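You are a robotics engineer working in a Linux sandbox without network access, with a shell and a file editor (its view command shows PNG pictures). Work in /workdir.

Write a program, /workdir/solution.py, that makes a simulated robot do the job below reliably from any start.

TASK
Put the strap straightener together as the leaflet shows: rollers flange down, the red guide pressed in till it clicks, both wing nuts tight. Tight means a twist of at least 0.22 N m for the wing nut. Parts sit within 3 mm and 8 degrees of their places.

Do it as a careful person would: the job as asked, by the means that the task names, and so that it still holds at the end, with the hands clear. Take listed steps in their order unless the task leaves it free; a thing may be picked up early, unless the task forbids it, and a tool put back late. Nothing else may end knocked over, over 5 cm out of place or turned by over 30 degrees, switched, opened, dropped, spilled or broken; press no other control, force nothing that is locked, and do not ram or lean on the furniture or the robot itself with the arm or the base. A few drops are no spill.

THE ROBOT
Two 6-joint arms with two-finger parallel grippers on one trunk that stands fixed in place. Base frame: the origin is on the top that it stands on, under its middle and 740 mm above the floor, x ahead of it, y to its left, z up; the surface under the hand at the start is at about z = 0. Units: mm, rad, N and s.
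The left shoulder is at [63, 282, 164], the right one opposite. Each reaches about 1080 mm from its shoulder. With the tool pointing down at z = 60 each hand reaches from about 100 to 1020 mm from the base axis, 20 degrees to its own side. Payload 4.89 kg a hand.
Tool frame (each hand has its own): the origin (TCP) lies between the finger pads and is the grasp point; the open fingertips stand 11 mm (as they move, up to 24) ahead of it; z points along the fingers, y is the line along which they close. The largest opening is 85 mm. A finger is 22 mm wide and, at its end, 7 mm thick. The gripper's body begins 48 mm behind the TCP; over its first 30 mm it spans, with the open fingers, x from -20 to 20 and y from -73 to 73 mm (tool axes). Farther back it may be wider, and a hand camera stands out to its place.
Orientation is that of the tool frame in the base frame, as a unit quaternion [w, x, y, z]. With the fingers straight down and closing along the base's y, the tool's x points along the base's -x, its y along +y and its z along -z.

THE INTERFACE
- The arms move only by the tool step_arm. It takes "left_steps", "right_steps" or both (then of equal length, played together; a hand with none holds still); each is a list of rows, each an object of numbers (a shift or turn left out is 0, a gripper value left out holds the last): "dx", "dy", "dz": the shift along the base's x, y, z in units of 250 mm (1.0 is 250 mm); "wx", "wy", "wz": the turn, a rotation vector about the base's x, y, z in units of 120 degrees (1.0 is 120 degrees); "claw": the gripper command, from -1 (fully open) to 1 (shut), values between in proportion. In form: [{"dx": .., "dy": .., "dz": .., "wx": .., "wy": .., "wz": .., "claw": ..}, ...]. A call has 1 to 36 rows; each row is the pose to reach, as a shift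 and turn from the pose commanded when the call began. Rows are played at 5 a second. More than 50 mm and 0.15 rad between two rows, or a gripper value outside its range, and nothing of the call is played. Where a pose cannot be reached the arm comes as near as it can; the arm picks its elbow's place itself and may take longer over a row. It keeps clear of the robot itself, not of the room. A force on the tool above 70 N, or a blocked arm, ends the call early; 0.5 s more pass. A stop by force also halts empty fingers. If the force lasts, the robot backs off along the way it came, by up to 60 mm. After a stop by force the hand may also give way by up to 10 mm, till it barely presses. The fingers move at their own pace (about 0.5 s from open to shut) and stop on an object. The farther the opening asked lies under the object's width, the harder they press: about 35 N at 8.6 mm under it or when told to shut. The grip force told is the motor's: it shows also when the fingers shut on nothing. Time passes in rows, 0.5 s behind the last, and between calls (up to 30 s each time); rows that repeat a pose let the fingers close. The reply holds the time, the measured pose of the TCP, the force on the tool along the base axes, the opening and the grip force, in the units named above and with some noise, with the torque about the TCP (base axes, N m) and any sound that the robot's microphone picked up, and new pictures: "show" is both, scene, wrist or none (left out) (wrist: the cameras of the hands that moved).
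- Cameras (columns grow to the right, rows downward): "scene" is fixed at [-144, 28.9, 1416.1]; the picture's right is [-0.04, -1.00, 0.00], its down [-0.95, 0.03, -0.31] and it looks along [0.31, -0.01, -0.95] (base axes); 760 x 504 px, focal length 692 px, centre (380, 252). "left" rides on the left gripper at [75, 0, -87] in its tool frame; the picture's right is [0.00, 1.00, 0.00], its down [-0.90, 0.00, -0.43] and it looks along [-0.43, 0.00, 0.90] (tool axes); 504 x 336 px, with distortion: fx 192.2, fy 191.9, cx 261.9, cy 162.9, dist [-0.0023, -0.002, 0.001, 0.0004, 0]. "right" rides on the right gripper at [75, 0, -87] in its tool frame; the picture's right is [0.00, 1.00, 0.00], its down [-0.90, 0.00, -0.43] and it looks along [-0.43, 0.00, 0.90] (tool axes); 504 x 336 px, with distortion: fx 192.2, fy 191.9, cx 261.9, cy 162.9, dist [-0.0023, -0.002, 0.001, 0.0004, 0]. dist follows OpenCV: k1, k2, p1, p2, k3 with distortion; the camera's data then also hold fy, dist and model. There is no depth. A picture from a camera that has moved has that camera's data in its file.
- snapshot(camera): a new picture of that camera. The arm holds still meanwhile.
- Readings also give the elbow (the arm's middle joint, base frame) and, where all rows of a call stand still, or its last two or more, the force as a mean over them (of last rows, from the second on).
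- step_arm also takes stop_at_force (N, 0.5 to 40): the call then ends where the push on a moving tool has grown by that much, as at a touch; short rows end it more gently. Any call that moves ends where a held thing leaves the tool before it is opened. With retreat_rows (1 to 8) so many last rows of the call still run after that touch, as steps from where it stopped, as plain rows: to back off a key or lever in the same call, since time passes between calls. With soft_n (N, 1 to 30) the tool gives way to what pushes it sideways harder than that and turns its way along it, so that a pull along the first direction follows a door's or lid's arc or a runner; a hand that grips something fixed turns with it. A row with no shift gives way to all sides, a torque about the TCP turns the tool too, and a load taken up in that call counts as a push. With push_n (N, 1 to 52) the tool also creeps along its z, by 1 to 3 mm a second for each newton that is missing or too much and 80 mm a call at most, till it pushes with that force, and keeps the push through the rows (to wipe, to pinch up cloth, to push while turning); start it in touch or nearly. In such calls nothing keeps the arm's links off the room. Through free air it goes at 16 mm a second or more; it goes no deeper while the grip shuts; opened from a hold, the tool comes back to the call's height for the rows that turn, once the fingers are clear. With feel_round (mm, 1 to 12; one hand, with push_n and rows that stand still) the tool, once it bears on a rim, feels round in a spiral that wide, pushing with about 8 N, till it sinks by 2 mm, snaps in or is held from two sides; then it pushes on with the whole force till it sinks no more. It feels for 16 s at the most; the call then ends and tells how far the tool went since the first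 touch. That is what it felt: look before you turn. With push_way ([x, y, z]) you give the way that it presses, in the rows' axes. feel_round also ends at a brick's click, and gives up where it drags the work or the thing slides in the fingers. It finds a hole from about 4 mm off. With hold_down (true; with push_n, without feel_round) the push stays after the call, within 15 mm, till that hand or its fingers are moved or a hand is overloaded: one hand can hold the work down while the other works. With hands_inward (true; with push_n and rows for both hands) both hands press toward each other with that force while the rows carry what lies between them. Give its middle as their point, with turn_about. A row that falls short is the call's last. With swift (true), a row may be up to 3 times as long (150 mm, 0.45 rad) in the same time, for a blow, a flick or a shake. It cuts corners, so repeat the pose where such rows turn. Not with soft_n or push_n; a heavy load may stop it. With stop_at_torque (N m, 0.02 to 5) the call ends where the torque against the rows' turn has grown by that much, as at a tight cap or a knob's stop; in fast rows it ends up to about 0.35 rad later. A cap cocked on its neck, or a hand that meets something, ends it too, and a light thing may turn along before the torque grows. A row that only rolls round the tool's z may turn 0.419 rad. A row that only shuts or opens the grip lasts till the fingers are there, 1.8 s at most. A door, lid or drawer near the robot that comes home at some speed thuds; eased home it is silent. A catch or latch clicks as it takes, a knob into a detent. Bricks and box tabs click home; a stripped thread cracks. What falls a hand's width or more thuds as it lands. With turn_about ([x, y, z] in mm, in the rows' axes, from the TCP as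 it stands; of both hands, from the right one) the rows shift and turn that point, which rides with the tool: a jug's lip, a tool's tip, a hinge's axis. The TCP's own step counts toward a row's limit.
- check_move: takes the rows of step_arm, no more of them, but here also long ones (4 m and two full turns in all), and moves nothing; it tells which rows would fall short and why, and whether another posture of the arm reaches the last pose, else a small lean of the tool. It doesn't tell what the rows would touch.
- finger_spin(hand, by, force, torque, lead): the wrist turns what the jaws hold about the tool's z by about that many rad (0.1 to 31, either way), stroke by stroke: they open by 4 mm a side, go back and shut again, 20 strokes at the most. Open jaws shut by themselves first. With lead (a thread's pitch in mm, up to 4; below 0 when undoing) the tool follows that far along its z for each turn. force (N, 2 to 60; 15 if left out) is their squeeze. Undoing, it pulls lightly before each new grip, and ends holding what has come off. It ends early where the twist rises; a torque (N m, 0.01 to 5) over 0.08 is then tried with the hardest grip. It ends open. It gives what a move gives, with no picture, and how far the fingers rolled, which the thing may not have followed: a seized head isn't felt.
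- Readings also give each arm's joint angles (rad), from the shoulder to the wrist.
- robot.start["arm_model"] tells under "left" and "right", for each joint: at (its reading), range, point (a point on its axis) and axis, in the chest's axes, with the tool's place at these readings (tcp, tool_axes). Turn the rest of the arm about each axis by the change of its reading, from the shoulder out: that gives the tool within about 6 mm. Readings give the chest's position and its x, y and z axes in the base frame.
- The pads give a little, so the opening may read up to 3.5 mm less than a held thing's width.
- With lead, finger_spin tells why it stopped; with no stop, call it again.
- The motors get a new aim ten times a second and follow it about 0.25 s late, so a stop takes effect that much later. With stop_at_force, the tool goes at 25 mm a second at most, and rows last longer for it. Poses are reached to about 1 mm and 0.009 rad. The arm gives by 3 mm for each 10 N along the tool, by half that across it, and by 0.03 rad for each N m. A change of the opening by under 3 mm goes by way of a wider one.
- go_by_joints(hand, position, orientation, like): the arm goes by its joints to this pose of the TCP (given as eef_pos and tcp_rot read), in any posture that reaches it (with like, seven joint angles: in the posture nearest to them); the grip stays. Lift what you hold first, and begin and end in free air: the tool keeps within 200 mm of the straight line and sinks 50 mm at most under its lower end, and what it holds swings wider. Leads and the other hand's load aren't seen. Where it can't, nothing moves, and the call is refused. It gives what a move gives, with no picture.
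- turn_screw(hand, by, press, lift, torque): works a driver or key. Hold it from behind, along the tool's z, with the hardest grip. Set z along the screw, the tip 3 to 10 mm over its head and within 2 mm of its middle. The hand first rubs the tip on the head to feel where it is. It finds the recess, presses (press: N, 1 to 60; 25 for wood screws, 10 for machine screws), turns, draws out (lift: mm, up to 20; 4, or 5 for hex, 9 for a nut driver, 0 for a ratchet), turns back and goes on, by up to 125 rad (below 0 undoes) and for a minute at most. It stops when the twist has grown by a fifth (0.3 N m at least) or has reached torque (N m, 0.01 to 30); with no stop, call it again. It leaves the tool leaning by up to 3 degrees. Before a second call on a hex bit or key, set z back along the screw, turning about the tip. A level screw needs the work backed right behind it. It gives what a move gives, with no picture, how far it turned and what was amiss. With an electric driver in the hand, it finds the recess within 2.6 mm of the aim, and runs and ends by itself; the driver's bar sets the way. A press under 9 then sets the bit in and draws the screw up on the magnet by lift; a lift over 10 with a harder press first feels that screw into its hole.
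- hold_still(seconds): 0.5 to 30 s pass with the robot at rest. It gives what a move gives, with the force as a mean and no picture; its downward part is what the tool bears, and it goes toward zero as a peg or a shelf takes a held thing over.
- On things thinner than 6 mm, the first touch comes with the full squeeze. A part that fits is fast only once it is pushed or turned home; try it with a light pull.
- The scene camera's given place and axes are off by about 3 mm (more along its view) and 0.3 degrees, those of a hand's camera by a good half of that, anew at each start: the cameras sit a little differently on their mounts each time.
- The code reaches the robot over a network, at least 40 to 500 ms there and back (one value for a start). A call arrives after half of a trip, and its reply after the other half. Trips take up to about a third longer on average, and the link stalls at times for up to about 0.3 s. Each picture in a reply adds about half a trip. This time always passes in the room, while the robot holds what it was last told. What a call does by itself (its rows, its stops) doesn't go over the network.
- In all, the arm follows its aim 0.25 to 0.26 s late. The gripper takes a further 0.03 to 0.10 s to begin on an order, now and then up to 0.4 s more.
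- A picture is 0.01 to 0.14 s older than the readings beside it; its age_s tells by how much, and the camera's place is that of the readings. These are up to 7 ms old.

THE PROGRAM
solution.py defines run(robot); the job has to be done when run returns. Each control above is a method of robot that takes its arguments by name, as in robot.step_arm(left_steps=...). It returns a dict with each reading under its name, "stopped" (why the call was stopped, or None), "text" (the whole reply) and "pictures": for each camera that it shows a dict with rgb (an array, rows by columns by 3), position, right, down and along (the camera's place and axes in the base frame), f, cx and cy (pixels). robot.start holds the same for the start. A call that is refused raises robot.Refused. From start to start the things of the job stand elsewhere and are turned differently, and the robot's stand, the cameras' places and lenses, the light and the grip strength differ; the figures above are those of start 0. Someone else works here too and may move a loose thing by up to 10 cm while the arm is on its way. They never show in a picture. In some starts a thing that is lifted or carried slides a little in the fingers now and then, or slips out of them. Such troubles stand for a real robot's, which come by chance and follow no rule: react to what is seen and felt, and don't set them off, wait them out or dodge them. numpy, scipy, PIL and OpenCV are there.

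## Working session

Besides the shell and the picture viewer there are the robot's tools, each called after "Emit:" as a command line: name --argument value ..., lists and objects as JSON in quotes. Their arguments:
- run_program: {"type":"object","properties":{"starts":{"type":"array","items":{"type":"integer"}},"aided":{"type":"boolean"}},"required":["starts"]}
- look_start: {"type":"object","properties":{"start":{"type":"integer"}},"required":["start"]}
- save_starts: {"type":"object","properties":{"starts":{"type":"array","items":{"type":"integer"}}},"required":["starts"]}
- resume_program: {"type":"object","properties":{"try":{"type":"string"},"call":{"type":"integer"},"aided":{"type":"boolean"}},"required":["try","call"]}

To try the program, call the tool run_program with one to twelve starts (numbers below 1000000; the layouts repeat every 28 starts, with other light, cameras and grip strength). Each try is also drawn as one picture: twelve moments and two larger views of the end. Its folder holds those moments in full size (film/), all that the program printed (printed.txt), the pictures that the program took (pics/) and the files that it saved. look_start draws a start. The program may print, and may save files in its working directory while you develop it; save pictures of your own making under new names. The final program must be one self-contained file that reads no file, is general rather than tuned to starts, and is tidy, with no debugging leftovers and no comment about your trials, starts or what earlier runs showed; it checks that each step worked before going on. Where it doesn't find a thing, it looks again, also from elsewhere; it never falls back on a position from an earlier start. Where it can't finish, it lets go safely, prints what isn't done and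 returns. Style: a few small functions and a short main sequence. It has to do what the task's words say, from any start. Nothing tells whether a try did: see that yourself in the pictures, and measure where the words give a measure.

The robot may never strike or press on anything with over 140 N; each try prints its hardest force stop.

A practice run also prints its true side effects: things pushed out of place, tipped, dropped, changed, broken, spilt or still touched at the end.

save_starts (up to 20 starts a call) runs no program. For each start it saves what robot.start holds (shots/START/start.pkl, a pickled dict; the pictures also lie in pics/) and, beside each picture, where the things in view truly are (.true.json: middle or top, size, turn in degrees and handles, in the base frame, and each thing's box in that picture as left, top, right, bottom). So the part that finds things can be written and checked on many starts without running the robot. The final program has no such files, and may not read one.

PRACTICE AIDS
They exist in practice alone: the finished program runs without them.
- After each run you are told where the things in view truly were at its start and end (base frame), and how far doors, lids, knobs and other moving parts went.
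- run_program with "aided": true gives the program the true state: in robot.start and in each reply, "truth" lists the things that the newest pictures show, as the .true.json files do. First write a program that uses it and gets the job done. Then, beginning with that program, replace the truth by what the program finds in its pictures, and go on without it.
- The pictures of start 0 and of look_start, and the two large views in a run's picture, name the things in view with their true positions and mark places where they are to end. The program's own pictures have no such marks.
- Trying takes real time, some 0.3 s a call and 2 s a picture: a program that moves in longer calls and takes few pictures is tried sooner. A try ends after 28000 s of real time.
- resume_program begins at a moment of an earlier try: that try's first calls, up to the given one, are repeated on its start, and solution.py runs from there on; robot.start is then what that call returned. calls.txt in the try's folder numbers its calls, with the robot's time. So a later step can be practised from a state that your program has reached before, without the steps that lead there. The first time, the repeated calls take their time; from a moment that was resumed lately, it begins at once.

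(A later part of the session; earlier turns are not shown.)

View /workdir/v/a.png

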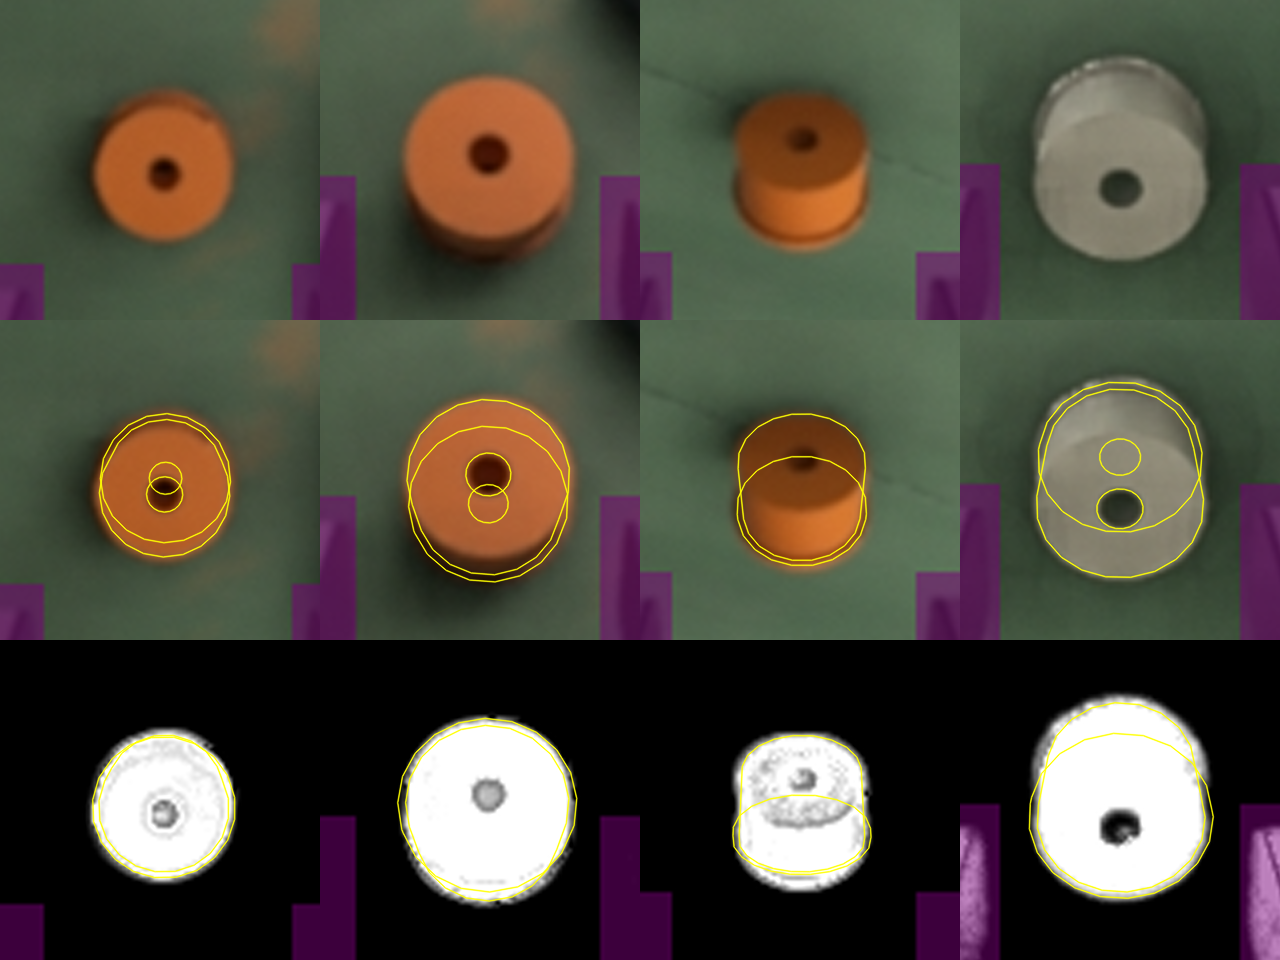

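```bash
cd /workdir && ls && cat mk && wc -l src/*.py && cat src/a_head.py
```

```text
ba0.py
collect.py
ds.py
final.py
geo.py
lg
lib0.py
mk
mont.py
mounts.pkl
off.py
pics
runs
shots
sm
solution.py
src
start0
sub.py
t1.py
t10.py
t11.py
t12.py
t13.py
t14.py
t15.py
t16.py
t17.py
t18.py
t19.py
t2.py
t20.py
t21.py
t22.py
t23.py
t3.py
t4.py
t5.py
t6.py
t7.py
t8.py
t9.py
v
#!/bin/sh
cd /workdir; cat src/a_head.py src/b_arm.py src/c_see.py src/c_bench.py src/d_job.py > final.py; cp final.py solution.py; for f in "$@"; do cat src/$f.py >> solution.py; done; (cd /tmp; python3 -c "import sys;sys.path.insert(0,'/workdir');import solution"); date
  178 src/a_head.py
  160 src/b_arm.py
  121 src/c_aid.py
  181 src/c_bench.py
  210 src/c_see.py
  235 src/d_job.py
   22 src/t_nut.py
   23 src/t_park.py
   13 src/t_x.py
   48 src/z_dev.py
 1191 total
"""Assembles the strap straightener.

A pose is [x, y, z, yaw, tilt] in the robot's base frame: a turn about the vertical, then one about the
line along which the fingers close.  Lengths are in mm.
"""
from copy import copy
from dataclasses import dataclass, replace
from functools import lru_cache
from itertools import product

import cv2
import numpy as np
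from scipy.optimize import minimize
from scipy.spatial.transform import Rotation

QUARTER = np.pi / 2
DECK = 18    # height of the base and of the axles' holder


class Trouble(Exception):
    """A step did not work."""


# ---------------------------------------------------------------- the kit

def disc(radius, bottom, top, x=0, y=0):
    return x, y, 0, 0, radius, bottom, top


def block(length, width, bottom, top, x=0, y=0):
    return x, y, length / 2, width / 2, 0, bottom, top


@dataclass(eq=False)
class Kind:
    """A part, described about its middle."""
    name: str
    colour: str
    solids: list            # discs and blocks
    rests: list = ()        # height, tilt and spin in which it can lie; the first is upright
    grips: dict = None      # spin -> width between the fingers
    bite: float = 0         # height of the fingertips on the part
    turns: int = 24         # number of yaws in which it is alike
    holes: list = ()
    faces: list = None      # polished steel shows its own colour on these upward faces only


@dataclass(eq=False)
class Thing:
    kind: Kind
    pose: np.ndarray
    spin: float = 0         # turn about its own z
    floor: float = 0        # height of what it lies on
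    score: float = 0

    @property
    def upright(self):
        return abs(self.pose[4]) < 0.6

    @property
    def lying(self):
        return abs(np.sin(self.pose[4])) > 0.56


@dataclass(eq=False)
class Seat:
    kind: Kind
    at: tuple               # the part's middle, from the middle hole of the base
    depth: float            # how far the part sinks on its way in
    filled: bool = False
    loose: bool = False

    def on(self, base):
        """The part as it sits here."""
        return Thing(self.kind, np.r_[to_world(base.pose, self.at), base.pose[3:]], floor=DECK)


PINS = [(-56, 0), (-28, 27), (0, 0), (28, 27), (56, 0)]
STUDS = [(-88, 32.5), (88, 32.5)]
BASE = Kind('base', 'blue', [block(255, 80, 0, 18, -12.5, 13.5)], [(0, 0, 0)], turns=1,
            holes=[disc(4.2, 18, 18, *p) for p in PINS] + [block(8.7, 15.5, 18, 18, -124, 13.5)])
POSTS = Kind('studs', 'grey', [disc(4, 18, 60, *p) for p in STUDS])
FEET = Kind('robot', 'grey', [disc(55, 0, 900), disc(85, 0, 240, 60, 420), disc(85, 0, 240, 60, -420)])
AXLE = Kind('axle', 'grey', [disc(4, -23, 23)], [(10, 0, 0), (4, QUARTER, 0)], {0: 8}, 2, faces=[disc(3.8, 22, 23)])
ORANGE, WHITE = (Kind(name, colour, [disc(16, -10.5, 10.5), disc(17.8, -10.5, -8)],
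                      [(10.5, 0, 0), (16.7, QUARTER + 0.1, 0), (10.5, np.pi, 0)], {0: 32}, -2.5,
                      holes=[disc(4.3, z, z) for z in (10.5, -10.5)])
                 for name, colour in (('orange roller', 'orange'), ('white roller', 'grey')))
SPACER = Kind('spacer', 'brass', [disc(8, -11, 11)], [(11, 0, 0), (8, QUARTER, 0)], {0: 16}, -3,
              holes=[disc(4.3, z, z) for z in (11, -11)])
GUIDE = Kind('guide', 'red', [block(14, 22, -7, 5), block(7.5, 14, -16.5, -7), *(block(14, 10, 5, 16, 0, y) for y in (6, -6))],
             [(16.5, 0, 0), (7, QUARTER, 0), (11, QUARTER, QUARTER)], {0: 22, QUARTER: 14}, -1.5, 2,
             holes=[block(13, 2, 16, 16)])
COVER = Kind('cover', 'grey', [block(204, 55, -3, 3)], [(17, 0, 0), (3, 0, 0)], {0: 55, np.pi: 55}, -9, 1,
             holes=[disc(4.5, 3, 3, u, v - 16) for u, v in PINS + STUDS])
NUT = Kind('wing nut', 'grey', [disc(7.5, -10, 0), block(3.5, 12, -6, 10, 0, 13), block(3.5, 12, -6, 10, 0, -13)],
           [(10, 0, 0), (7.5, QUARTER, 0)], {0: 38, QUARTER: 15}, -6, 2, holes=[disc(4, 0, 0)],
           faces=[disc(7.5, 0, 0), block(3.5, 7, 10, 10, 0, 15.5), block(3.5, 7, 10, 10, 0, -15.5)])
PARTS = [COVER, ORANGE, WHITE, GUIDE, SPACER, NUT, AXLE]


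def leaflet():
    """The seats in the order of the leaflet."""
    return ([Seat(AXLE, (u, v, 30), 11) for u, v in PINS]
            + [Seat(ORANGE if v else WHITE, (u, v, 28.5), 35) for u, v in PINS]
            + [Seat(SPACER, (u, v, 29), 42) for u, v in STUDS]
            + [Seat(GUIDE, (-124, 13.5, 25), 9.5), Seat(COVER, (0, 16, 43), 20)]
            + [Seat(NUT, (u, v, 64), 6) for u, v in STUDS])


# ---------------------------------------------------------------- geometry

def wrap(angle):
    return (angle + np.pi) % (2 * np.pi) - np.pi


def axes(pose, spin=0):
    """The axes of a part or a hand as columns; a hand's z points back along its fingers."""
    c, s, ct, st = np.cos(pose[3]), np.sin(pose[3]), np.cos(pose[4]), np.sin(pose[4])
    result = np.array([[c * ct, -s, -c * st], [s * ct, c, -s * st], [st, 0, ct]])
    return result @ axes([0, 0, 0, spin, 0]) if spin else result


def to_world(pose, points, spin=0):
    return pose[:3] + np.asarray(points) @ axes(pose, spin).T


def to_local(pose, points, spin=0):
    return (points - pose[:3]) @ axes(pose, spin)


def raised(pose, height):
    return pose + [0, 0, height, 0, 0]


def backed(pose, distance):
    """The hand's pose, drawn back along its fingers."""
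    return np.r_[to_world(pose, [0, 0, distance]), pose[3:]]


@lru_cache(None)
def corners(solids):
    """Points round the lower and upper edge of each solid."""
    angle = (np.arange(20) + 0.5) * np.pi / 10
    way = np.c_[np.cos(angle), np.sin(angle)]
    return np.array([[(*point, z) for point in [x, y] + np.sign(way) * [dx, dy] + radius * way for z in ends]
                     for x, y, dx, dy, radius, *ends in solids])


def gap(thing, points):
    """The distance from each point to the thing."""
    p = to_local(thing.pose, points, thing.spin)[..., None, :]
    s = np.array(thing.kind.solids)
    sideways = np.linalg.norm(np.maximum(abs(p[..., :2] - s[:, :2]) - s[:, 2:4], 0), axis=-1) - s[:, 4]
    return np.maximum(sideways, np.maximum(s[:, 5] - p[..., 2], p[..., 2] - s[:, 6])).min(-1)


def finger_reach(opening):
    return np.interp(opening, [20, 30, 45, 60, 85], [24.3, 23.7, 21.9, 19, 10.9])


def hand_points(opening):
    """Points on the fingers, the gripper's body, its camera and the wrist, in the hand's axes."""
    half = [(x, opening / 2 + back, up - finger_reach(opening)) for x in (-11, 0, 11)
            for up, back in ((0, 0), (0, 7.5), (11, 7.5), (22, 7.5), (31, 16), (40, 25), (48, 33), (60, 42))]
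    half += [(x, y, z) for x in (-24, 24) for y in (20, 45, 68 + opening / 8) for z in (48, 78)]
    half += [(x, 25, z) for x, z in ((-98, 74), (-75, 84), (-110, 100), (-90, 125))]
    half += [(r * np.cos(a), r * np.sin(a), z) for a in np.linspace(0.3, 2.84, 5)
             for r, z in ((48, 100), (52, 150), (62, 220))]
    return np.vstack([half, np.array(half) * [1, -1, 1]])



def with_margin(hand):
    """The hand's points, moved outward and up or down by a margin that grows behind the fingers."""
    share = np.clip(hand[:, 2:] / 48, 0, 1)
    outward = hand * [1, 1, 0] / np.linalg.norm(hand[:, :2], axis=1, keepdims=True)
    return np.array([hand + share * (30 * outward + [0, 0, up]) for up in (-25, 0, 25)])
```

```bash
cd /workdir && cat src/b_arm.py
```

```text
# ---------------------------------------------------------------- the arms

TRAVEL, CARRY = 200, 125    # height of the tool when empty and when it holds a part


class Arm:
    def __init__(self, robot, name):
        self.robot, self.name = robot, name
        self.side = 1 if name == 'left' else -1
        self.foot = np.array(robot.start['arm_model'][name]['point'][0][:2])
        self.mount = np.zeros(3)    # correction of the camera's place, in the hand's axes
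        self.calibrated = self.parked = False
        self.read(robot.start)

    def read(self, reply):
        w, x, y, z = reply[self.name + '_tcp_rot']
        joints = reply[self.name + '_joint angles']
        self.axes = Rotation.from_quat([x, y, z, w]).as_matrix() * [-1, 1, -1]
        self.bearing = -self.side * joints[0]
        wound = self.side * (joints[6] - joints[0])
        yaw = wound + wrap(np.arctan2(-self.axes[0, 1], self.axes[1, 1]) - wound)
        self.pose = np.r_[reply[self.name + '_eef_pos'], yaw, np.arctan2(self.axes[2, 0], self.axes[2, 2])]
        self.opening = reply[self.name + '_width']
        return reply

    def step(self, rows, **options):
        return self.read(self.robot.step_arm(**{self.name + '_steps': rows}, **options))

    def rows(self, poses):
        turns = Rotation.from_matrix([axes(p) @ self.axes.T for p in poses]).as_rotvec()
        for before, turn in zip(turns, turns[1:]):
            if np.linalg.norm(turn - before) > np.pi:   # the turn goes on beyond half a circle
                turn *= 1 - 2 * np.pi / np.linalg.norm(turn)
        rows = np.hstack([(np.array(poses)[:, :3] - self.pose[:3]) / 250, turns / np.radians(120)])
        return [dict(zip(('dx', 'dy', 'dz', 'wx', 'wy', 'wz'), row)) for row in rows.tolist()]

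    def path(self, waypoints, stride=40):
        poses = [self.pose]
        for end in waypoints:
            change = end - poses[-1]
            count = int(max(np.linalg.norm(change[:3]) / stride, np.linalg.norm(change[3:]) / 0.125)) + 1
            poses += list(np.linspace(poses[-1], end, count + 1)[1:])
        return poses[1:]

    def can(self, waypoints):
        poses = self.path(waypoints)
        rows = self.rows(poses[::-1][::len(poses) // 30 + 2][::-1])
        try:
            return 'every row is in reach' in self.robot.check_move(**{self.name + '_steps': rows})['text']
        except self.robot.Refused:
            return False

    def go(self, *waypoints, stride=40, exact=False, slack=0, **options):
        """Moves through the waypoints and eases into the last one.  Tells if it was stopped within slack of that."""
        *poses, last = [self.pose] + self.path(waypoints, stride)
        back = poses[-1] - last
        size = np.linalg.norm(back[:3]) + 1e-6
        tail = ((.5, 12), (.3, 3), (.2, .8), (.15, .45), (.1, .3), (.05, .15), (0, 0)) if exact else ((.3, 10), (0, 0))
        poses = poses[1:] + [last + back * min(share, left / size) for share, left in tail]
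        for first in range(0, len(poses), 36):
            batch = poses[first:first + 36]
            reply = self.step(self.rows(batch), **options)
            if reply['stopped'] and np.linalg.norm(self.pose[:3] - last[:3]) < slack:
                return True
            if reply['stopped'] or np.linalg.norm(self.pose[:3] - batch[-1][:3]) > 12:
                raise Trouble(reply['stopped'] or 'the arm fell short')
        return False

    def settle(self, pose, within):
        """Goes to a pose nearby and corrects the last millimetres."""
        for _ in range(4):
            self.go(pose, stride=20, exact=True)
            error = pose - self.pose
            if np.linalg.norm(error[:2]) < within and abs(error[2]) < 2.5 and np.linalg.norm(error[3:]) < within / 100:
                return

    def rise(self, height):
        """Goes straight up, slowly at first."""
        self.go(raised(self.pose, 7), raised(self.pose, 16), raised(self.pose, max(28, height - self.pose[2])), stride=30)

    def grip(self, opening):
        """Sets the fingers and gives the opening that they end at."""
        self.step([{'claw': float(np.clip(1 - opening / 42.5, -1, 1))}])
        return self.opening

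    def roll(self, yaw, opening, pace, sink=0, **options):
        """Sets the fingers, then rolls the upright hand to this yaw.  Tells if it was stopped."""
        angles = np.linspace(0, yaw - self.pose[3], int(abs(yaw - self.pose[3]) / pace) + 2)
        rows = [dict(zip(('wx', 'wy', 'wz'), (self.axes[:, 2] * angle / np.radians(120)).tolist()), dz=-sink / 250,
                     claw=1 - opening / 42.5) for angle in np.r_[0, 0, angles]]
        return bool(self.step(rows, **options)['stopped'])

    def twist(self):
        """The torque with which the hand is screwing something down."""
        return np.median([self.robot.hold_still(seconds=0.5)[self.name + '_torque'][2] for _ in range(3)])

    def press(self, force, radius):
        """Presses down, feeling round for a hole.  Gives what was felt and heard."""
        reply = self.step([{'dx': 0}] * 4, push_n=force, feel_round=radius, push_way=[0, 0, -1])
        if 'left the tool' in reply['text']:
            raise Trouble(reply['stopped'])
        return reply['text']

    def wrist(self, pose):
        """The distance from the arm's foot to the wrist, and the arm's bearing, at this pose."""
        x, y = to_world(pose, [0, 0, 242])[:2] - self.foot
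        radius = np.hypot(x, y)
        return radius, np.arctan2(y, x) + self.side * np.arcsin(min(1, 134 / radius))

    def unwound(self, pose):
        """The same pose with the yaw that the last joint can take."""
        bearing = self.wrist(pose)[1]
        return np.r_[pose[:3], bearing + wrap(pose[3] - bearing), pose[4]]

    def strain(self, pose):
        """How awkward the pose is for this arm."""
        radius, bearing = self.wrist(pose)
        height = pose[2] + 242 * np.cos(pose[4]) - max(0, np.linalg.norm(pose[:2] - self.foot) - radius) / 2
        return ((max(0, 310 - radius) / 25) ** 2 + (max(0, radius - 780) / 30) ** 2
                + (max(0, 130 - height) / 7) ** 2 + 25 * pose[4] ** 2
                + 40 * max(0, abs(wrap(pose[3] - bearing)) - 2.3) ** 2 + 0.2 * abs(wrap(pose[3] - bearing)))

    def ring(self, bearing, radius, height):
        """The pose of the arm stretched out by this radius at this bearing."""
        c, s = np.cos(bearing), np.sin(bearing)
        return np.r_[self.foot + radius * np.array([c, s]) + 134 * self.side * np.array([s, -c]), height, bearing, 0]

    def route(self, poses, height):
        """Waypoints up, over and on through the poses, or None if they are out of reach."""
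        turn = self.unwound(poses[-1]) - poses[-1]
        poses = [pose + turn for pose in poses]
        up, over = (np.r_[p[:2], max(p[2], height), p[3:]] for p in (self.pose, poses[0]))
        if np.linalg.norm(over - up) < 40 and np.linalg.norm(over[3:] - up[3:]) < 0.3:
            return poses if self.can(poses) else None
        bend = self.ring((self.bearing + self.wrist(over)[1]) / 2, 330, max(up[2], over[2]))
        bend[3:] = (up[3:] + over[3:]) / 2
        return next((way for way in ([up, over, *poses], [up, bend, over, *poses]) if self.can(way)), None)

    def travel(self, poses, height=TRAVEL):
        way = self.route(poses, height)
        if way is None:
            raise Trouble('out of reach')
        self.go(*way)

    def swing(self, bearing):
        return [self.ring(b, 200, 715) for b in np.linspace(self.bearing, bearing, 7)]

    def park(self):
        """Stands the arm upright and turns its shoulder away from the work."""
        if not self.parked:
            up = np.r_[self.pose[:2], max(self.pose[2], TRAVEL), self.pose[3:]]
            self.go(up, self.ring(self.bearing, 330, 450), *self.swing(-2.1 * self.side))
            self.parked = True

    def unpark(self):
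        if self.parked:
            self.go(*self.swing(-0.3 * self.side), self.ring(-0.3 * self.side, 330, 400))
            self.parked = False
```

```bash
cd /workdir && cat src/c_see.py
```

```text
# ---------------------------------------------------------------- seeing

TINTS = {   # log(red / green) and log(blue / green), with the picture balanced on the table
    'table': [(-0.2, -0.24)], 'grey': [(0.02, -0.11)], 'blue': [(-0.24, 0.18)], 'wood': [(0.2, -0.4), (0.03, -0.34)],
    'orange': [(0.52, -0.5), (0.6, -0.9)], 'red': [(0.9, -0.15)], 'brass': [(0.15, -0.72), (0.05, -1.2), (0.3, -1.1)]}


def colour_maps(rgb):
    """For each colour, how much each pixel is of it, from 0 to 1."""
    rgb = rgb.astype(np.float32) + 4
    tint = np.log(rgb[..., ::2] / rgb[..., 1:2])
    off = np.linalg.norm(tint - TINTS['table'][0], axis=-1)
    table = off <= max(0.13, np.percentile(off, 1))
    tint += TINTS['table'][0] - np.median(tint[table], axis=0)
    light = rgb.max(-1) / np.median(rgb[..., 1][table])
    lit = np.clip(5 * (light - 0.3), 0, 1)
    away = {name: np.min([np.linalg.norm(tint - np.float32(t), axis=-1) for t in tints], axis=0)
            for name, tints in TINTS.items()}
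    around = cv2.morphologyEx(light, cv2.MORPH_CLOSE, np.ones((21, 21)))
    maps = {'hole': np.clip(2.8 * (0.92 - light / around), 0, 1)}
    for name, own in away.items():
        other = np.min([d for n, d in away.items() if n != name], axis=0)
        maps[name] = np.clip(0.5 + (other - own) / (other + own), 0, 1) * (lit if name == 'grey' else 1)
    # Against the table, a blurred edge lies where a part's redness has dropped to a half.
    redness = np.maximum(rgb[..., 1] * (np.exp(tint[..., 0] - TINTS['table'][0][0]) - 1), 0)
    share = redness / (cv2.dilate(redness, np.ones((5, 5))) + 1)
    rim = cv2.dilate(np.uint8(maps['table'] > 0.7), np.ones((5, 5))) > 0
    for name in ('grey', 'orange', 'red', 'brass'):
        maps[name] = np.where(rim, share * cv2.dilate(maps[name], np.ones((3, 3))), maps[name])
    return maps


class View:
    """A picture from a hand's camera."""

    def __init__(self, picture, arm):
        self.arm, self.hand_axes, self.place = arm, arm.axes, np.array(picture['position'])
        self.axes = np.array([picture[k] for k in ('right', 'down', 'along')]).T
        self.lens = np.array([[picture['f'], 0, picture['cx']], [0, picture.get('fy', picture['f']), picture['cy']], [0, 0, 1]])
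        rgb = cv2.undistort(picture['rgb'], self.lens, np.array(picture.get('dist', [0.0] * 5)))
        self.maps = colour_maps(rgb)
        self.valid = cv2.erode(np.float32(rgb.any(-1)), np.ones((3, 3)), borderValue=0)
        tips = [(x, y * (arm.opening / 2 - 1), -finger_reach(arm.opening) - 2) for x, y in ((-12, 0), (11, -1), (11, 1))]
        (_, row), *sides = self.project(arm.pose[:3] + np.array(tips) @ arm.axes.T).round().astype(int)
        left, right = sorted(side[0] for side in sides)
        self.valid[row:, :left] = self.valid[row:, right:] = self.valid[row + 80:] = 0
        self.table = cv2.erode(cv2.medianBlur(np.uint8(self.maps['table'] > 0.7), 3), np.ones((3, 3)), borderValue=0)
        bare = self.maps['table'] > 0.66
        self.grounds = bare, ~bare & (self.maps['table'] + np.maximum(self.maps['wood'], self.maps['blue']) > 0.66)

    @property
    def position(self):
        return self.place + self.hand_axes @ self.arm.mount

    def project(self, points):
        p = (points - self.position) @ (self.axes @ self.lens.T)
        return p[..., :2] / np.maximum(p[..., 2:], 5)

    def on_level(self, pixel, height):
        """Where the ray through the pixel comes to this height."""
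        ray = self.axes @ np.linalg.solve(self.lens, [*pixel, 1])
        return self.position + ray * (height - self.position[2]) / min(ray[2], -1e-3)

    def sees_through(self, points):
        """Which of the points have the bare table behind them."""
        pixels = np.clip(self.project(points).round(), 0, np.array(self.table.shape[::-1]) - 1).astype(int)
        return self.table[pixels[..., 1], pixels[..., 0]] > 0

    def draw(self, thing, solids, holes=()):
        """A window round the thing and the share of each pixel in it that the solids cover."""
        shapes = self.project(to_world(thing.pose, corners((*solids, *holes)), thing.spin))
        low, high = (np.clip(p, 0, self.valid.shape[::-1]).astype(int)
                     for p in (shapes.min((0, 1)) - 6, shapes.max((0, 1)) + 7))
        size = np.maximum(high - low, 0)
        if size.min() < 1:
            return np.s_[:1, :1], np.zeros((1, 1), np.float32)
        fine = np.zeros(size[::-1] * 4, np.uint8)
        for i, shape in enumerate((shapes - low) * 4 + 1.5):
            cv2.fillConvexPoly(fine, cv2.convexHull(np.int32(np.clip(shape, -2e4, 2e4) * 8)), 255 * (i < len(solids)), shift=3)
        cover = cv2.resize(fine, tuple(size), interpolation=cv2.INTER_AREA) / np.float32(255)
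        return np.s_[low[1]:high[1], low[0]:high[0]], cover

    def without(self, things):
        """The same view with these things blanked out."""
        view = copy(self)
        view.valid = self.valid.copy()
        for thing in things:
            window, cover = self.draw(thing, thing.kind.solids)
            view.valid[window] *= cv2.dilate(cover, np.ones((3, 3))) == 0
        return view

    def surround(self, thing):
        """The shares of the band round the thing's outline that are table, and wood or base."""
        window, cover = self.draw(thing, thing.kind.solids)
        inner, outer = (cv2.dilate(cover, np.ones((n, n))) > 0 for n in (5, 13))
        band = (outer & ~inner) * self.valid[window]
        size = max(band.sum(), min(0.8 * (outer & ~inner).sum(), 500), 80)
        return np.array([(band * ground[window]).sum() for ground in self.grounds]) / size

    def contrast(self, thing):
        """The contrast found along the thing's outline and holes, and the contrast that there should be."""
        kind = thing.kind
        eye = to_local(thing.pose, self.position, thing.spin)
        holes = [hole for hole in kind.holes if np.copysign(1, hole[6]) * eye[2] > 0.3 * np.linalg.norm(eye)]
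        marks = [(kind.colour, kind.faces, holes) if thing.upright and kind.faces else (kind.colour, kind.solids, ())]
        sums = np.zeros(2)
        for colour, solids, holes in marks + [('hole', holes, ())] * bool(holes):
            window, cover = self.draw(thing, solids, holes)
            valid = self.valid[window]
            weight = (cover * cv2.blur(valid, (9, 9)) - cv2.blur(cover * valid, (9, 9))) * valid
            sums += (weight * (self.maps[colour][window] - 0.5)).sum(), (weight * (cover - 0.5)).sum()
        return sums


def match(thing, views, doubt=2):
    """How well the thing shows in the views, 1 at best.  Doubt counts against small or hidden things."""
    found, due = sum((view.contrast(thing) for view in views), np.zeros(2))
    return found / (due + doubt)


def climb(score, start, steps, precision=0.03):
    """Looks for the highest score near the start, along the entries that have a step.  Gives the place and the score."""
    ways = np.diag(steps)[np.nonzero(steps)]
    simplex = np.vstack([np.zeros(len(ways)), np.eye(len(ways))]) - 0.2
    best = minimize(lambda x: -score(start + x @ ways), simplex[0], method='Nelder-Mead',
                    options=dict(initial_simplex=simplex, xatol=precision, fatol=1))
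    return start + best.x @ ways, -best.fun


def fit(thing, views, precision=0.03, pull=0):
    """The thing, shifted and turned to where it matches the views best.  Pull holds it near where it is."""
    reach = np.abs(corners(tuple(thing.kind.solids))).max()
    steps = np.array([3, 3, 0, 3 / reach if thing.lying or thing.kind.turns <= 2 else 0, 0])

    def score(pose):
        return match(replace(thing, pose=pose), views) - pull * np.linalg.norm((pose - thing.pose)[:4] * [1, 1, 0, reach])
    pose, best = climb(score, thing.pose, steps, precision)
    return replace(thing, pose=pose, score=best)


def patches(colour, view):
    """The middle and the area in the picture, and the direction on the table, of each patch of this colour."""
    mask = cv2.morphologyEx(np.uint8(view.maps[colour] * view.valid > 0.55), cv2.MORPH_CLOSE, np.ones((2, 2)))
    _, labels, stats, middles = cv2.connectedComponentsWithStats(mask)
    for index in np.flatnonzero(stats[1:, 4] >= 5) + 1:
        along = np.linalg.eigh(np.cov(np.nonzero(labels == index)[::-1]))[1][:, 1]
        x, y, _ = view.on_level(middles[index] + along, 0) - view.on_level(middles[index], 0)
        yield middles[index], stats[index, 4], np.arctan2(y, x)


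def possible(thing):
    """An axle stands only in a hole, and nothing behind the robot counts."""
    return thing.pose[0] > -50 and (thing.kind is not AXLE or thing.lying or thing.floor == DECK)


def guesses(kind, view, middle, area, direction):
    """The ways in which a part of this kind could lie where the patch is."""
    for floor in (0, DECK):
        for height, tilt, spin in kind.rests:
            faces = kind.faces if kind.faces and not tilt else None
            place = view.on_level(middle, floor + height + (faces[0][6] if faces else 0))[:2]
            thing = Thing(kind, np.r_[place, floor + height, direction, tilt], spin, floor)
            if np.linalg.norm(place - view.place[:2]) > 150 + 0.85 * view.place[2] or not possible(thing):
                continue
            if not 0.3 < area / (view.draw(thing, faces or kind.solids)[1].sum() + 1) < 2:
                continue
            if kind.turns == 1:     # a long part, which may be only half in the picture
                poses = [np.r_[to_world(thing.pose, [shift, 0, 0]), direction + turn, 0]
                         for shift in range(-64, 65, 8) for turn in (0, np.pi)]
            else:
                poses = [thing.pose + [0, 0, 0, k * np.pi / 12, 0] for k in range(24 if thing.lying else 24 // kind.turns)]
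            yield from sorted((replace(thing, pose=pose) for pose in poses), key=lambda t: -match(t, [view]))[:2 + 2 * (kind.turns == 1)]


def stands_free(thing, view):
    table, stand = view.surround(thing)
    return table + stand > 0.83 and (stand if thing.floor else table) > 0.3


def likelihood(thing):
    """Parts mostly stand upright on the table, and axles in their holder."""
    usual = thing.kind.rests[0][0] + DECK * (thing.kind is AXLE)
    return (1 if thing.upright else 0.92) * (1 if abs(thing.pose[2] - usual) < 8 else 0.93)


def candidates(kinds, view):
    """The best ways to explain each patch in the view."""
    for kind in kinds:
        for patch in patches(kind.colour, view):
            ways = [fit(way, [view], 0.2) for way in guesses(kind, view, *patch) if view.surround(way).sum() > 0.5]
            ways = [way for way in ways if way.score > 0.3 and stands_free(way, view)]
            yield from (way for way in ways if way.score > 0.8 * max(w.score for w in ways))


def showing(thing, views):
    return [view for view in views if view.surround(thing).sum() > 0.5]


def detect(kinds, views, known=()):
    """The things of these kinds that the views agree on."""
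    ways = [*known, *(way for view in views for way in candidates(kinds, view))]
    ways = [fit(way, clear, 0.1) for way in ways if (clear := showing(way, views))]
    things = []
    for thing in sorted(ways, key=lambda way: -match(way, showing(way, views), 12) * likelihood(way)):
        if match(thing, showing(thing, views)) > 0.35 and all(gap(other, thing.pose[:3]) > 5 for other in things):
            things.append(thing)
            views = [view.without([thing]) for view in views]
    return things
```

```bash
cd /workdir && cat src/c_bench.py
```

```text
# ---------------------------------------------------------------- what is where

class Bench:
    """The arms, and all that their cameras have shown."""

    def __init__(self, robot):
        self.robot, self.seats = robot, leaflet()
        self.arms = Arm(robot, 'left'), Arm(robot, 'right')
        self.arm, self.base = self.arms[0], None
        self.things, self.overviews, self.misses = [], [], []

    def use(self, arm):
        for other in self.arms:
            if other is not arm:
                other.park()
        arm.unpark()
        self.arm = arm

    def mounted(self, base=None):
        base = base or self.base
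        return [Thing(POSTS, base.pose)] + [seat.on(base) for seat in self.seats if seat.filled]

    def middle(self):
        return to_world(self.base.pose, [*BASE.solids[0][:2], 0])

    def look(self):
        return View(self.robot.snapshot(camera=self.arm.name)['pictures'][self.arm.name], self.arm)

    def looks(self, poses):
        """The views from those poses that are in reach."""
        for pose in poses:
            way = self.arm.route([np.array(pose, float)], max(pose[2], 170))
            if way:
                self.arm.go(*way)
                yield self.look()

    def find_base(self):
        for arm in sorted(self.arms, key=lambda arm: arm.parked):
            self.use(arm)
            for view in self.looks([330, arm.side * y, 400, -arm.side * QUARTER, 0] for y in (100, 500, 300, -100, 700)):
                self.overviews.append(view)
                for self.base in detect([BASE], [view]):
                    if self.calibrate() > 0.55:
                        return
        raise Trouble('the base is not to be seen')

    def calibrate(self):
        """Measures the base and the camera's place on the hand from several sides.  Gives how well they match."""
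        arm, (x, y, _), yaw = self.arm, self.middle(), self.base.pose[3]
        turns = sorted(range(4), key=lambda k: arm.unwound(np.r_[x, y, 0, yaw + k * QUARTER, 0])[3])
        views = list(self.looks(np.r_[to_world(np.r_[x, y, 130 if k % 2 else 170, yaw + k * QUARTER, 0], [30, 0, 0]),
                                      yaw + k * QUARTER, 0] for k in turns))
        arm.calibrated = True
        if not views:
            return 0
        turned = Thing(BASE, np.r_[2 * self.middle() - self.base.pose[:3], yaw + np.pi, 0])
        self.base = max((fit(base, views) for base in (self.base, turned)),
                        key=lambda base: base.score + sum(match(thing, views) for thing in self.mounted(base)))
        views = [view.without(self.mounted()) for view in views]

        def score(values):
            arm.mount[:] = values[5:]
            return match(Thing(BASE, values[:5]), views) - 2e-4 * values[5:] @ values[5:]
        values = np.r_[self.base.pose, arm.mount]
        for _ in range(2):
            values, best = climb(score, values, [2, 2, 0, 0.01, 0, *[2 * (len(views) > 1)] * 3])
        self.base.pose, arm.mount[:] = values[:5], values[5:] * (best > 0.55)
        return best

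    def track_base(self, views, held=()):
        """Follows small shifts of the base.  Tells whether it is still there."""
        views = [view.without([*self.mounted(), *held]) for view in views]
        base = fit(self.base, views, pull=0.03)
        found, due = sum((view.contrast(base) for view in views), np.zeros(2))
        if base.score > 0.45 and due > 120:
            self.base = base
        return due < 120 or found > 0.3 * due

    def update(self, views, kinds=PARTS):
        """Brings the list of loose parts up to date."""
        views = [view.without(self.mounted() + [t for t in self.things if t.kind not in kinds]) for view in views]
        found = detect(kinds, views, [t for t in self.things if t.kind in kinds])

        def outdated(thing):
            clear = [view for view in views if view.surround(thing).sum() > 0.83]
            return any(gap(new, thing.pose[:3]) < 5 for new in found) or (clear and match(thing, clear) < 0.25)
        self.things = found + [t for t in self.things if t.kind not in kinds or not outdated(t)]

    def scan(self, poses):
        views = list(self.looks(poses))
        self.overviews += views
        del self.overviews[12:-16]
        self.update(views)
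        return views

    def sweep(self, arm):
        """Looks along the table, on both sides of the base."""
        self.use(arm)
        ys = self.middle()[1] + arm.side * np.array([420, 250, 80, -90, -260])
        self.overviews += self.looks([[470, ys[1], 400, -arm.side * QUARTER, 0]])
        xs = np.maximum(290, arm.foot[0] + np.sqrt(np.maximum(0, 285 ** 2 - (ys - arm.foot[1]) ** 2)))
        self.scan([x, y, 220, -arm.side * QUARTER, 0] for x, y in zip(xs, ys))

    def comb(self, arm):
        """Looks from other sides and nearer to the robot, where the arm may have hidden something."""
        self.use(arm)
        ys = self.middle()[1] + np.arange(-400, 401, 200)
        places = [(x, y, 220) for x, column in ((120, ys), (300, ys[::-1])) for y in column]
        self.scan([*place, arm.wrist(np.r_[place, 0, 0])[1], 0] for place in places)

    def look_round(self):
        """Looks at the place under the hand and at the base, after something has gone wrong."""
        arm, (x, y, _) = self.arm, self.middle()
        yaw = -arm.side * QUARTER
        views = self.scan([[*arm.pose[:2], TRAVEL, *arm.pose[3:]],
                           *([max(x, 230) + dx, y + arm.side * dy, TRAVEL, yaw, 0] for dx, dy in ((0, 100), (70, 0), (0, -100)))])
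        if not self.track_base(views):
            self.find_base()
            self.things = []

    def failures(self, thing):
        """The grasps at this thing that came to nothing."""
        return [miss for miss in self.misses if np.linalg.norm(miss[:2] - thing.pose[:2]) < 12]

    def doubt(self, thing):
        """Parts of the kit lie near the base, mostly upright, and show well."""
        return (np.linalg.norm(thing.pose[:3] - self.middle()) + 1500 * max(0, 0.66 - thing.score)
                + 150 * (len(self.failures(thing)) + (not thing.upright)))

    def find(self, kind):
        """The least doubtful loose part of this kind.  The more doubt there is, the longer it searches."""
        searches = [(search, arm) for arm in sorted(self.arms, key=lambda arm: arm.parked) for search in (self.sweep, self.comb)]
        for limit in (560, 600, 700, 750, 1000):
            parts = [t for t in self.things if t.kind is kind and self.doubt(t) < limit]
            if parts:
                return min(parts, key=self.doubt)
            if searches:
                search, arm = searches.pop(0)
                search(arm)
        raise Trouble('the part is not to be seen')

    def refind(self, part):
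        """The part as it shows from close by."""
        before = set(self.things)
        self.update([self.look()], [part.kind])
        near = [t for t in self.things if t not in before and np.linalg.norm(t.pose[:2] - part.pose[:2]) < 14]
        if not near:
            self.misses.append(part.pose)
            self.things = [t for t in self.things if t is not part]
            raise Trouble('the part is not where it was seen')
        return near[0]

    def seen_free(self, points):
        return np.any([view.sees_through(points) for view in self.overviews], axis=0)

    def crowding(self, poses, opening, part, at_base):
        """For each pose, how near the hand comes to other things or to space that was not seen to be free."""
        hand = hand_points(opening)
        points = np.array([to_world(pose, hand) for pose in poses])
        others = [t for t in self.things if t is not part] + [self.base, Thing(FEET, np.zeros(5))] + self.mounted()
        gaps = np.array([gap(thing, points) for thing in others])
        nearest = np.vstack([gaps.min(-1), (points[..., 2] + 4 - 0.12 * hand[:, 2]).min(-1)])
        cost = 0.6 * (np.maximum(0, 7 - nearest) ** 2).sum(0) + 100 * (nearest < -2.5).any(0)
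        if at_base:
            return cost
        margins = np.array([to_world(pose, with_margin(hand)) for pose in poses]).swapaxes(0, 1)
        free = self.seen_free(margins) | (self.seen_free(margins * [1, 1, 0.6]) & self.seen_free(margins * [1, 1, 0.3]))
        unseen = (~free & (hand[:, 2] <= 100) & (np.minimum(gaps.min(0), gap(part, points)) > 22)).sum((0, 2))
        return cost + 0.5 * unseen + 0.03 * unseen ** 2

    def free_spots(self, part):
        """Places with bare table all round, the nearest to the base first."""
        size = 40 + np.abs(corners(tuple(part.kind.solids))).max()
        ring = corners((disc(size / 2, 0, 0), disc(size, 0, 0))).reshape(-1, 3)
        others = [t for t in self.things if t is not part] + [self.base]
        spots = [np.r_[x, self.middle()[1] + y, 0] for x in range(200, 420, 30) for y in range(-420, 421, 30)]
        spots = [spot for spot in spots if min(gap(thing, spot) for thing in others) > size
                 and self.seen_free(spot + ring).mean() > 0.85]
        return sorted(spots, key=lambda spot: np.linalg.norm(spot - self.middle()) + 2 * abs(spot[0] - 310))
```

```bash
cd /workdir && cat src/d_job.py
```

```text
# ---------------------------------------------------------------- choosing grasps

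TILTS = np.arange(-5, 6) * np.pi / 16


@dataclass
class Move:
    """A way to take a part to its seat or, with no seat, to a better position on the table."""
    part: Thing
    seat: Seat
    width: float        # of the part between the fingers
    hold: np.ndarray    # the part's pose in the hand
    pick: tuple         # the hand's pose at the part
    place: tuple        # the hand's pose at the goal
    crowding: float


def facings(part, spin):
    """The yaws of a hand that grips the part at this spin, by the tilt that the part has as seen from that hand."""
    yaw, tilt = part.pose[3:]
    if part.lying:
        return [(tilt, [yaw]), (-tilt, [yaw + np.pi])] if spin == part.spin else []
    yaws = yaw - spin + np.arange(part.kind.turns) * 2 * np.pi / part.kind.turns
    return [(0, yaws)] if part.upright else [(np.pi, yaws), (-np.pi, yaws)]


def hand_on(part, yaw, lean, tilt, width):
    """The hand's pose that grips the part, whose tilt seen from the hand is lean."""
    bite = part.kind.bite + max(0, 11 * abs(np.sin(lean - tilt)) - 3)
    tips = to_world(np.r_[part.pose[:3], yaw, lean], [0, 0, bite if abs(lean) < 3 else -bite])
    tips[2] = max(tips[2], part.floor + 0.5 + 11 * abs(np.sin(tilt)))
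    return backed(np.r_[tips, yaw, tilt], finger_reach(width))


def hand_for(goal, hold):
    """The hand's pose that brings the held part to the goal."""
    pose = goal - np.r_[0, 0, 0, hold[3:]]
    pose[:3] -= axes(pose) @ hold[:3]
    return pose


def seat_goals(bench, seat, spin):
    return [seat.on(bench.base).pose + [0, 0, 0, k * 2 * np.pi / seat.kind.turns - spin, 0] for k in range(seat.kind.turns)]


def table_goals(kind, spots, spin, lean):
    """A part is stood upright, one quarter turn at a time; an axle would not stand, and is laid down."""
    lay = kind is AXLE or abs(lean) > 3
    height, tilt, _ = next(rest for rest in kind.rests[1:] if rest[2] == spin) if lay else kind.rests[-(kind is COVER)]
    return [np.r_[spot[:2], height, yaw, np.copysign(tilt, lean)] for spot in spots for yaw in np.arange(12) * np.pi / 6]


def moves(bench, part, seat):
    kind, spots = part.kind, None if seat else bench.free_spots(part)[:4]

    def roomy(poses, opening, failures=(), at_base=False):
        repeats = [sum(np.linalg.norm(wrap(pose - miss)[3:]) < 0.45 for miss in failures) for pose in poses]
        costs = bench.crowding(poses, opening, part, at_base) + 15 * np.array(repeats)
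        return [(tuple(pose), cost) for pose, cost in zip(poses, costs) if cost < 100]

    for spin, width in kind.grips.items():
        for lean, yaws in facings(part, spin):
            goals = seat_goals(bench, seat, spin) if seat else table_goals(kind, spots, spin, lean)
            for tilt in TILTS if goals else ():
                if abs(tilt + goals[0][4] - lean) > 1.07 or (seat and kind is NUT and tilt):
                    continue
                picks = [hand_on(part, yaw, lean, tilt, width) for yaw in yaws]
                hold = np.r_[to_local(picks[0], part.pose[:3]), 0, lean - tilt]
                ends = product(roomy(picks, width + 14, bench.failures(part)),
                               roomy([hand_for(goal, hold) for goal in goals], width + 5, at_base=bool(seat)))
                yield from (Move(part, seat, width, hold, pick, place, a + b) for (pick, a), (place, b) in ends)


def ranked(arm, options):
    """The moves that may suit this arm with their costs, the best first."""
    strain = lru_cache(None)(lambda pose: arm.strain(np.array(pose)))
    yaw = lru_cache(None)(lambda pose: arm.unwound(np.array(pose))[3])
    costs = [(move.crowding + strain(move.pick) + strain(move.place) + 6 * arm.parked
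              + 0.3 * (abs(yaw(move.pick) - arm.pose[3]) + abs(yaw(move.place) - yaw(move.pick))), move) for move in options]
    return sorted((pair for pair in costs if pair[0] < 120), key=lambda pair: pair[0])


def plan(bench, part, seat):
    """The best move that is in reach; the arm for it is made ready."""
    for target in (seat, None) if part.upright or part.kind is AXLE else (None,):
        options = list(moves(bench, part, target))
        choices = [(arm, ranked(arm, options)) for arm in bench.arms]
        for arm, choice in sorted((pair for pair in choices if pair[1]), key=lambda pair: pair[1][0][0]):
            bench.use(arm)
            can_pick = lru_cache(None)(lambda pose: arm.route([backed(np.array(pose), 70), np.array(pose)], TRAVEL))
            can_place = lru_cache(None)(lambda pose: arm.route([raised(np.array(pose), 60), np.array(pose)], TRAVEL))
            for _, move in choice:
                if can_pick(move.pick) and can_place(move.place):
                    return replace(move, pick=arm.unwound(np.array(move.pick)), place=np.array(move.place))
    bench.misses.append(part.pose)
    raise Trouble('no grasp is in reach')


# ---------------------------------------------------------------- the steps

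def approach(bench, part, seat, *distances):
    """Plans a move for the part and brings the open hand to these distances from it."""
    move = plan(bench, part, seat)
    if not bench.arm.calibrated:
        bench.calibrate()
    bench.arm.grip(move.width + 14)
    bench.arm.travel([backed(move.pick, distance) for distance in distances])
    return move


def pick_up(bench, seat):
    """Finds a part for the seat, looks at it closely and lifts it."""
    part = bench.find(seat.kind)
    approach(bench, part, seat, 70)
    move = approach(bench, bench.refind(part), seat, 70, 27)
    arm, part = bench.arm, fit(move.part, [bench.look()], pull=0.01)
    bench.things.remove(move.part)
    bench.misses.append(np.r_[part.pose[:3], move.pick[3:]])
    if part.score < 0.25:
        raise Trouble('the part has gone')
    move.pick += part.pose - move.part.pose
    arm.settle(backed(move.pick, 27), 2.5)
    arm.go(move.pick, stride=9, exact=True, slack=3, stop_at_force=8)
    move.hold[:3] = to_local(arm.pose, part.pose[:3]) * [1, 0, 1]
    if abs(arm.grip(0) - move.width) > 4:
        raise Trouble('the fingers did not close on the part')
    arm.rise(CARRY)
    bench.misses.pop()
    return move


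def set_down(arm, pose):
    """Lowers the held part till it touches."""
    arm.travel([raised(pose, 14)], CARRY)
    arm.go(raised(arm.unwound(pose), -2), stride=4, slack=16, stop_at_force=3)


def insert(bench, move):
    """Lowers the held part into its seat, feeling for it."""
    arm, seat = bench.arm, move.seat
    if seat.kind is NUT:    # with the wrist wound back for screwing
        move.place[3] = arm.wrist(move.place)[1] + 2.3
    turn = move.place[3] - seat.on(bench.base).pose[3]
    arm.travel([np.r_[move.place[:2], CARRY, move.place[3:]]], CARRY)
    for attempt in range(3):
        held = Thing(seat.kind, np.r_[to_world(arm.pose, move.hold[:3]), arm.pose[3], 0], -turn)
        if not bench.track_base([bench.look()], [held, replace(held, pose=raised(held.pose, -7))]):
            raise Trouble('the base is not where it was')
        seated = arm.unwound(hand_for(seat.on(bench.base).pose + [0, 0, 0, turn, 0], move.hold))
        arm.settle(raised(seated, seat.depth + 11), 1)
        told = arm.press(10, 4 + attempt)
        short = arm.pose[2] - seated[2]
        home = short < max(4, seat.depth / 2) or (short < 9 and 'it sank' in told)
        if home and seat.kind is GUIDE:
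            told += arm.press(25, 1)
            home = 'snap' in told or arm.pose[2] < seated[2] - 1
        if home:
            return
        arm.rise(CARRY)
    raise Trouble('the part does not go in')


def tighten(arm):
    """Screws the held nut down by half turns.  Tells whether it came tight.

    The fingers grip across the hub, so that their edges bear on the wings."""
    start, top = arm.pose[3], arm.pose[2] + finger_reach(15) - finger_reach(arm.opening)
    for stroke in range(18):
        if arm.roll(start - np.pi, 0, 0.4 if stroke < 10 else 0.15, stop_at_torque=0.25):
            for yaw in np.arange(arm.pose[3] - 0.1, start - np.pi - 0.3, -0.1):
                arm.roll(yaw, 0, 0.05)
                if arm.twist() > 0.36 and arm.opening > 12:
                    return True
        if arm.opening < 12:
            raise Trouble('the nut has come off the stud')
        start -= QUARTER * (stroke == 0 and arm.opening > 25)
        arm.roll(start, 48, 0.4, sink=arm.pose[2] - top + min(0.6 * stroke + 1, 6.5))
    return False


def let_go(arm):
    arm.grip(arm.opening + 5)
    if arm.pose[2] < CARRY - 5:
        arm.rise(CARRY)


def handle(bench, seat):
    """Takes a part to the seat, or one step nearer to it."""
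    move = pick_up(bench, seat)
    arm = bench.arm
    try:
        if not move.seat:
            return set_down(arm, move.place)
        insert(bench, move)
    except Trouble:
        if arm.opening > move.width - 4:
            arm.rise(CARRY)
            set_down(arm, move.pick)
        raise
    seat.loose = seat.kind is NUT and not tighten(arm)
    seat.filled = True
    let_go(arm)
    bench.track_base([bench.look()])


def fill(bench, seat):
    for attempt in range(10):
        try:
            if attempt:
                let_go(bench.arm)
                bench.look_round()
            handle(bench, seat)
        except (Trouble, bench.robot.Refused) as trouble:
            print(f'{seat.kind.name}: {trouble}')
        if seat.filled:
            return


def run(robot):
    bench = Bench(robot)
    try:
        bench.find_base()
        bench.sweep(bench.arm)
        for seat in bench.seats:
            fill(bench, seat)
            if not seat.filled:
                break
        let_go(bench.arm)
        bench.arm.rise(170)
    except (Trouble, robot.Refused) as trouble:
        print(trouble)
    missing = [seat.kind.name for seat in bench.seats if seat.loose or not seat.filled]
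    print('Not done: ' + ', '.join(missing) if missing else 'The straightener is put together.')
```

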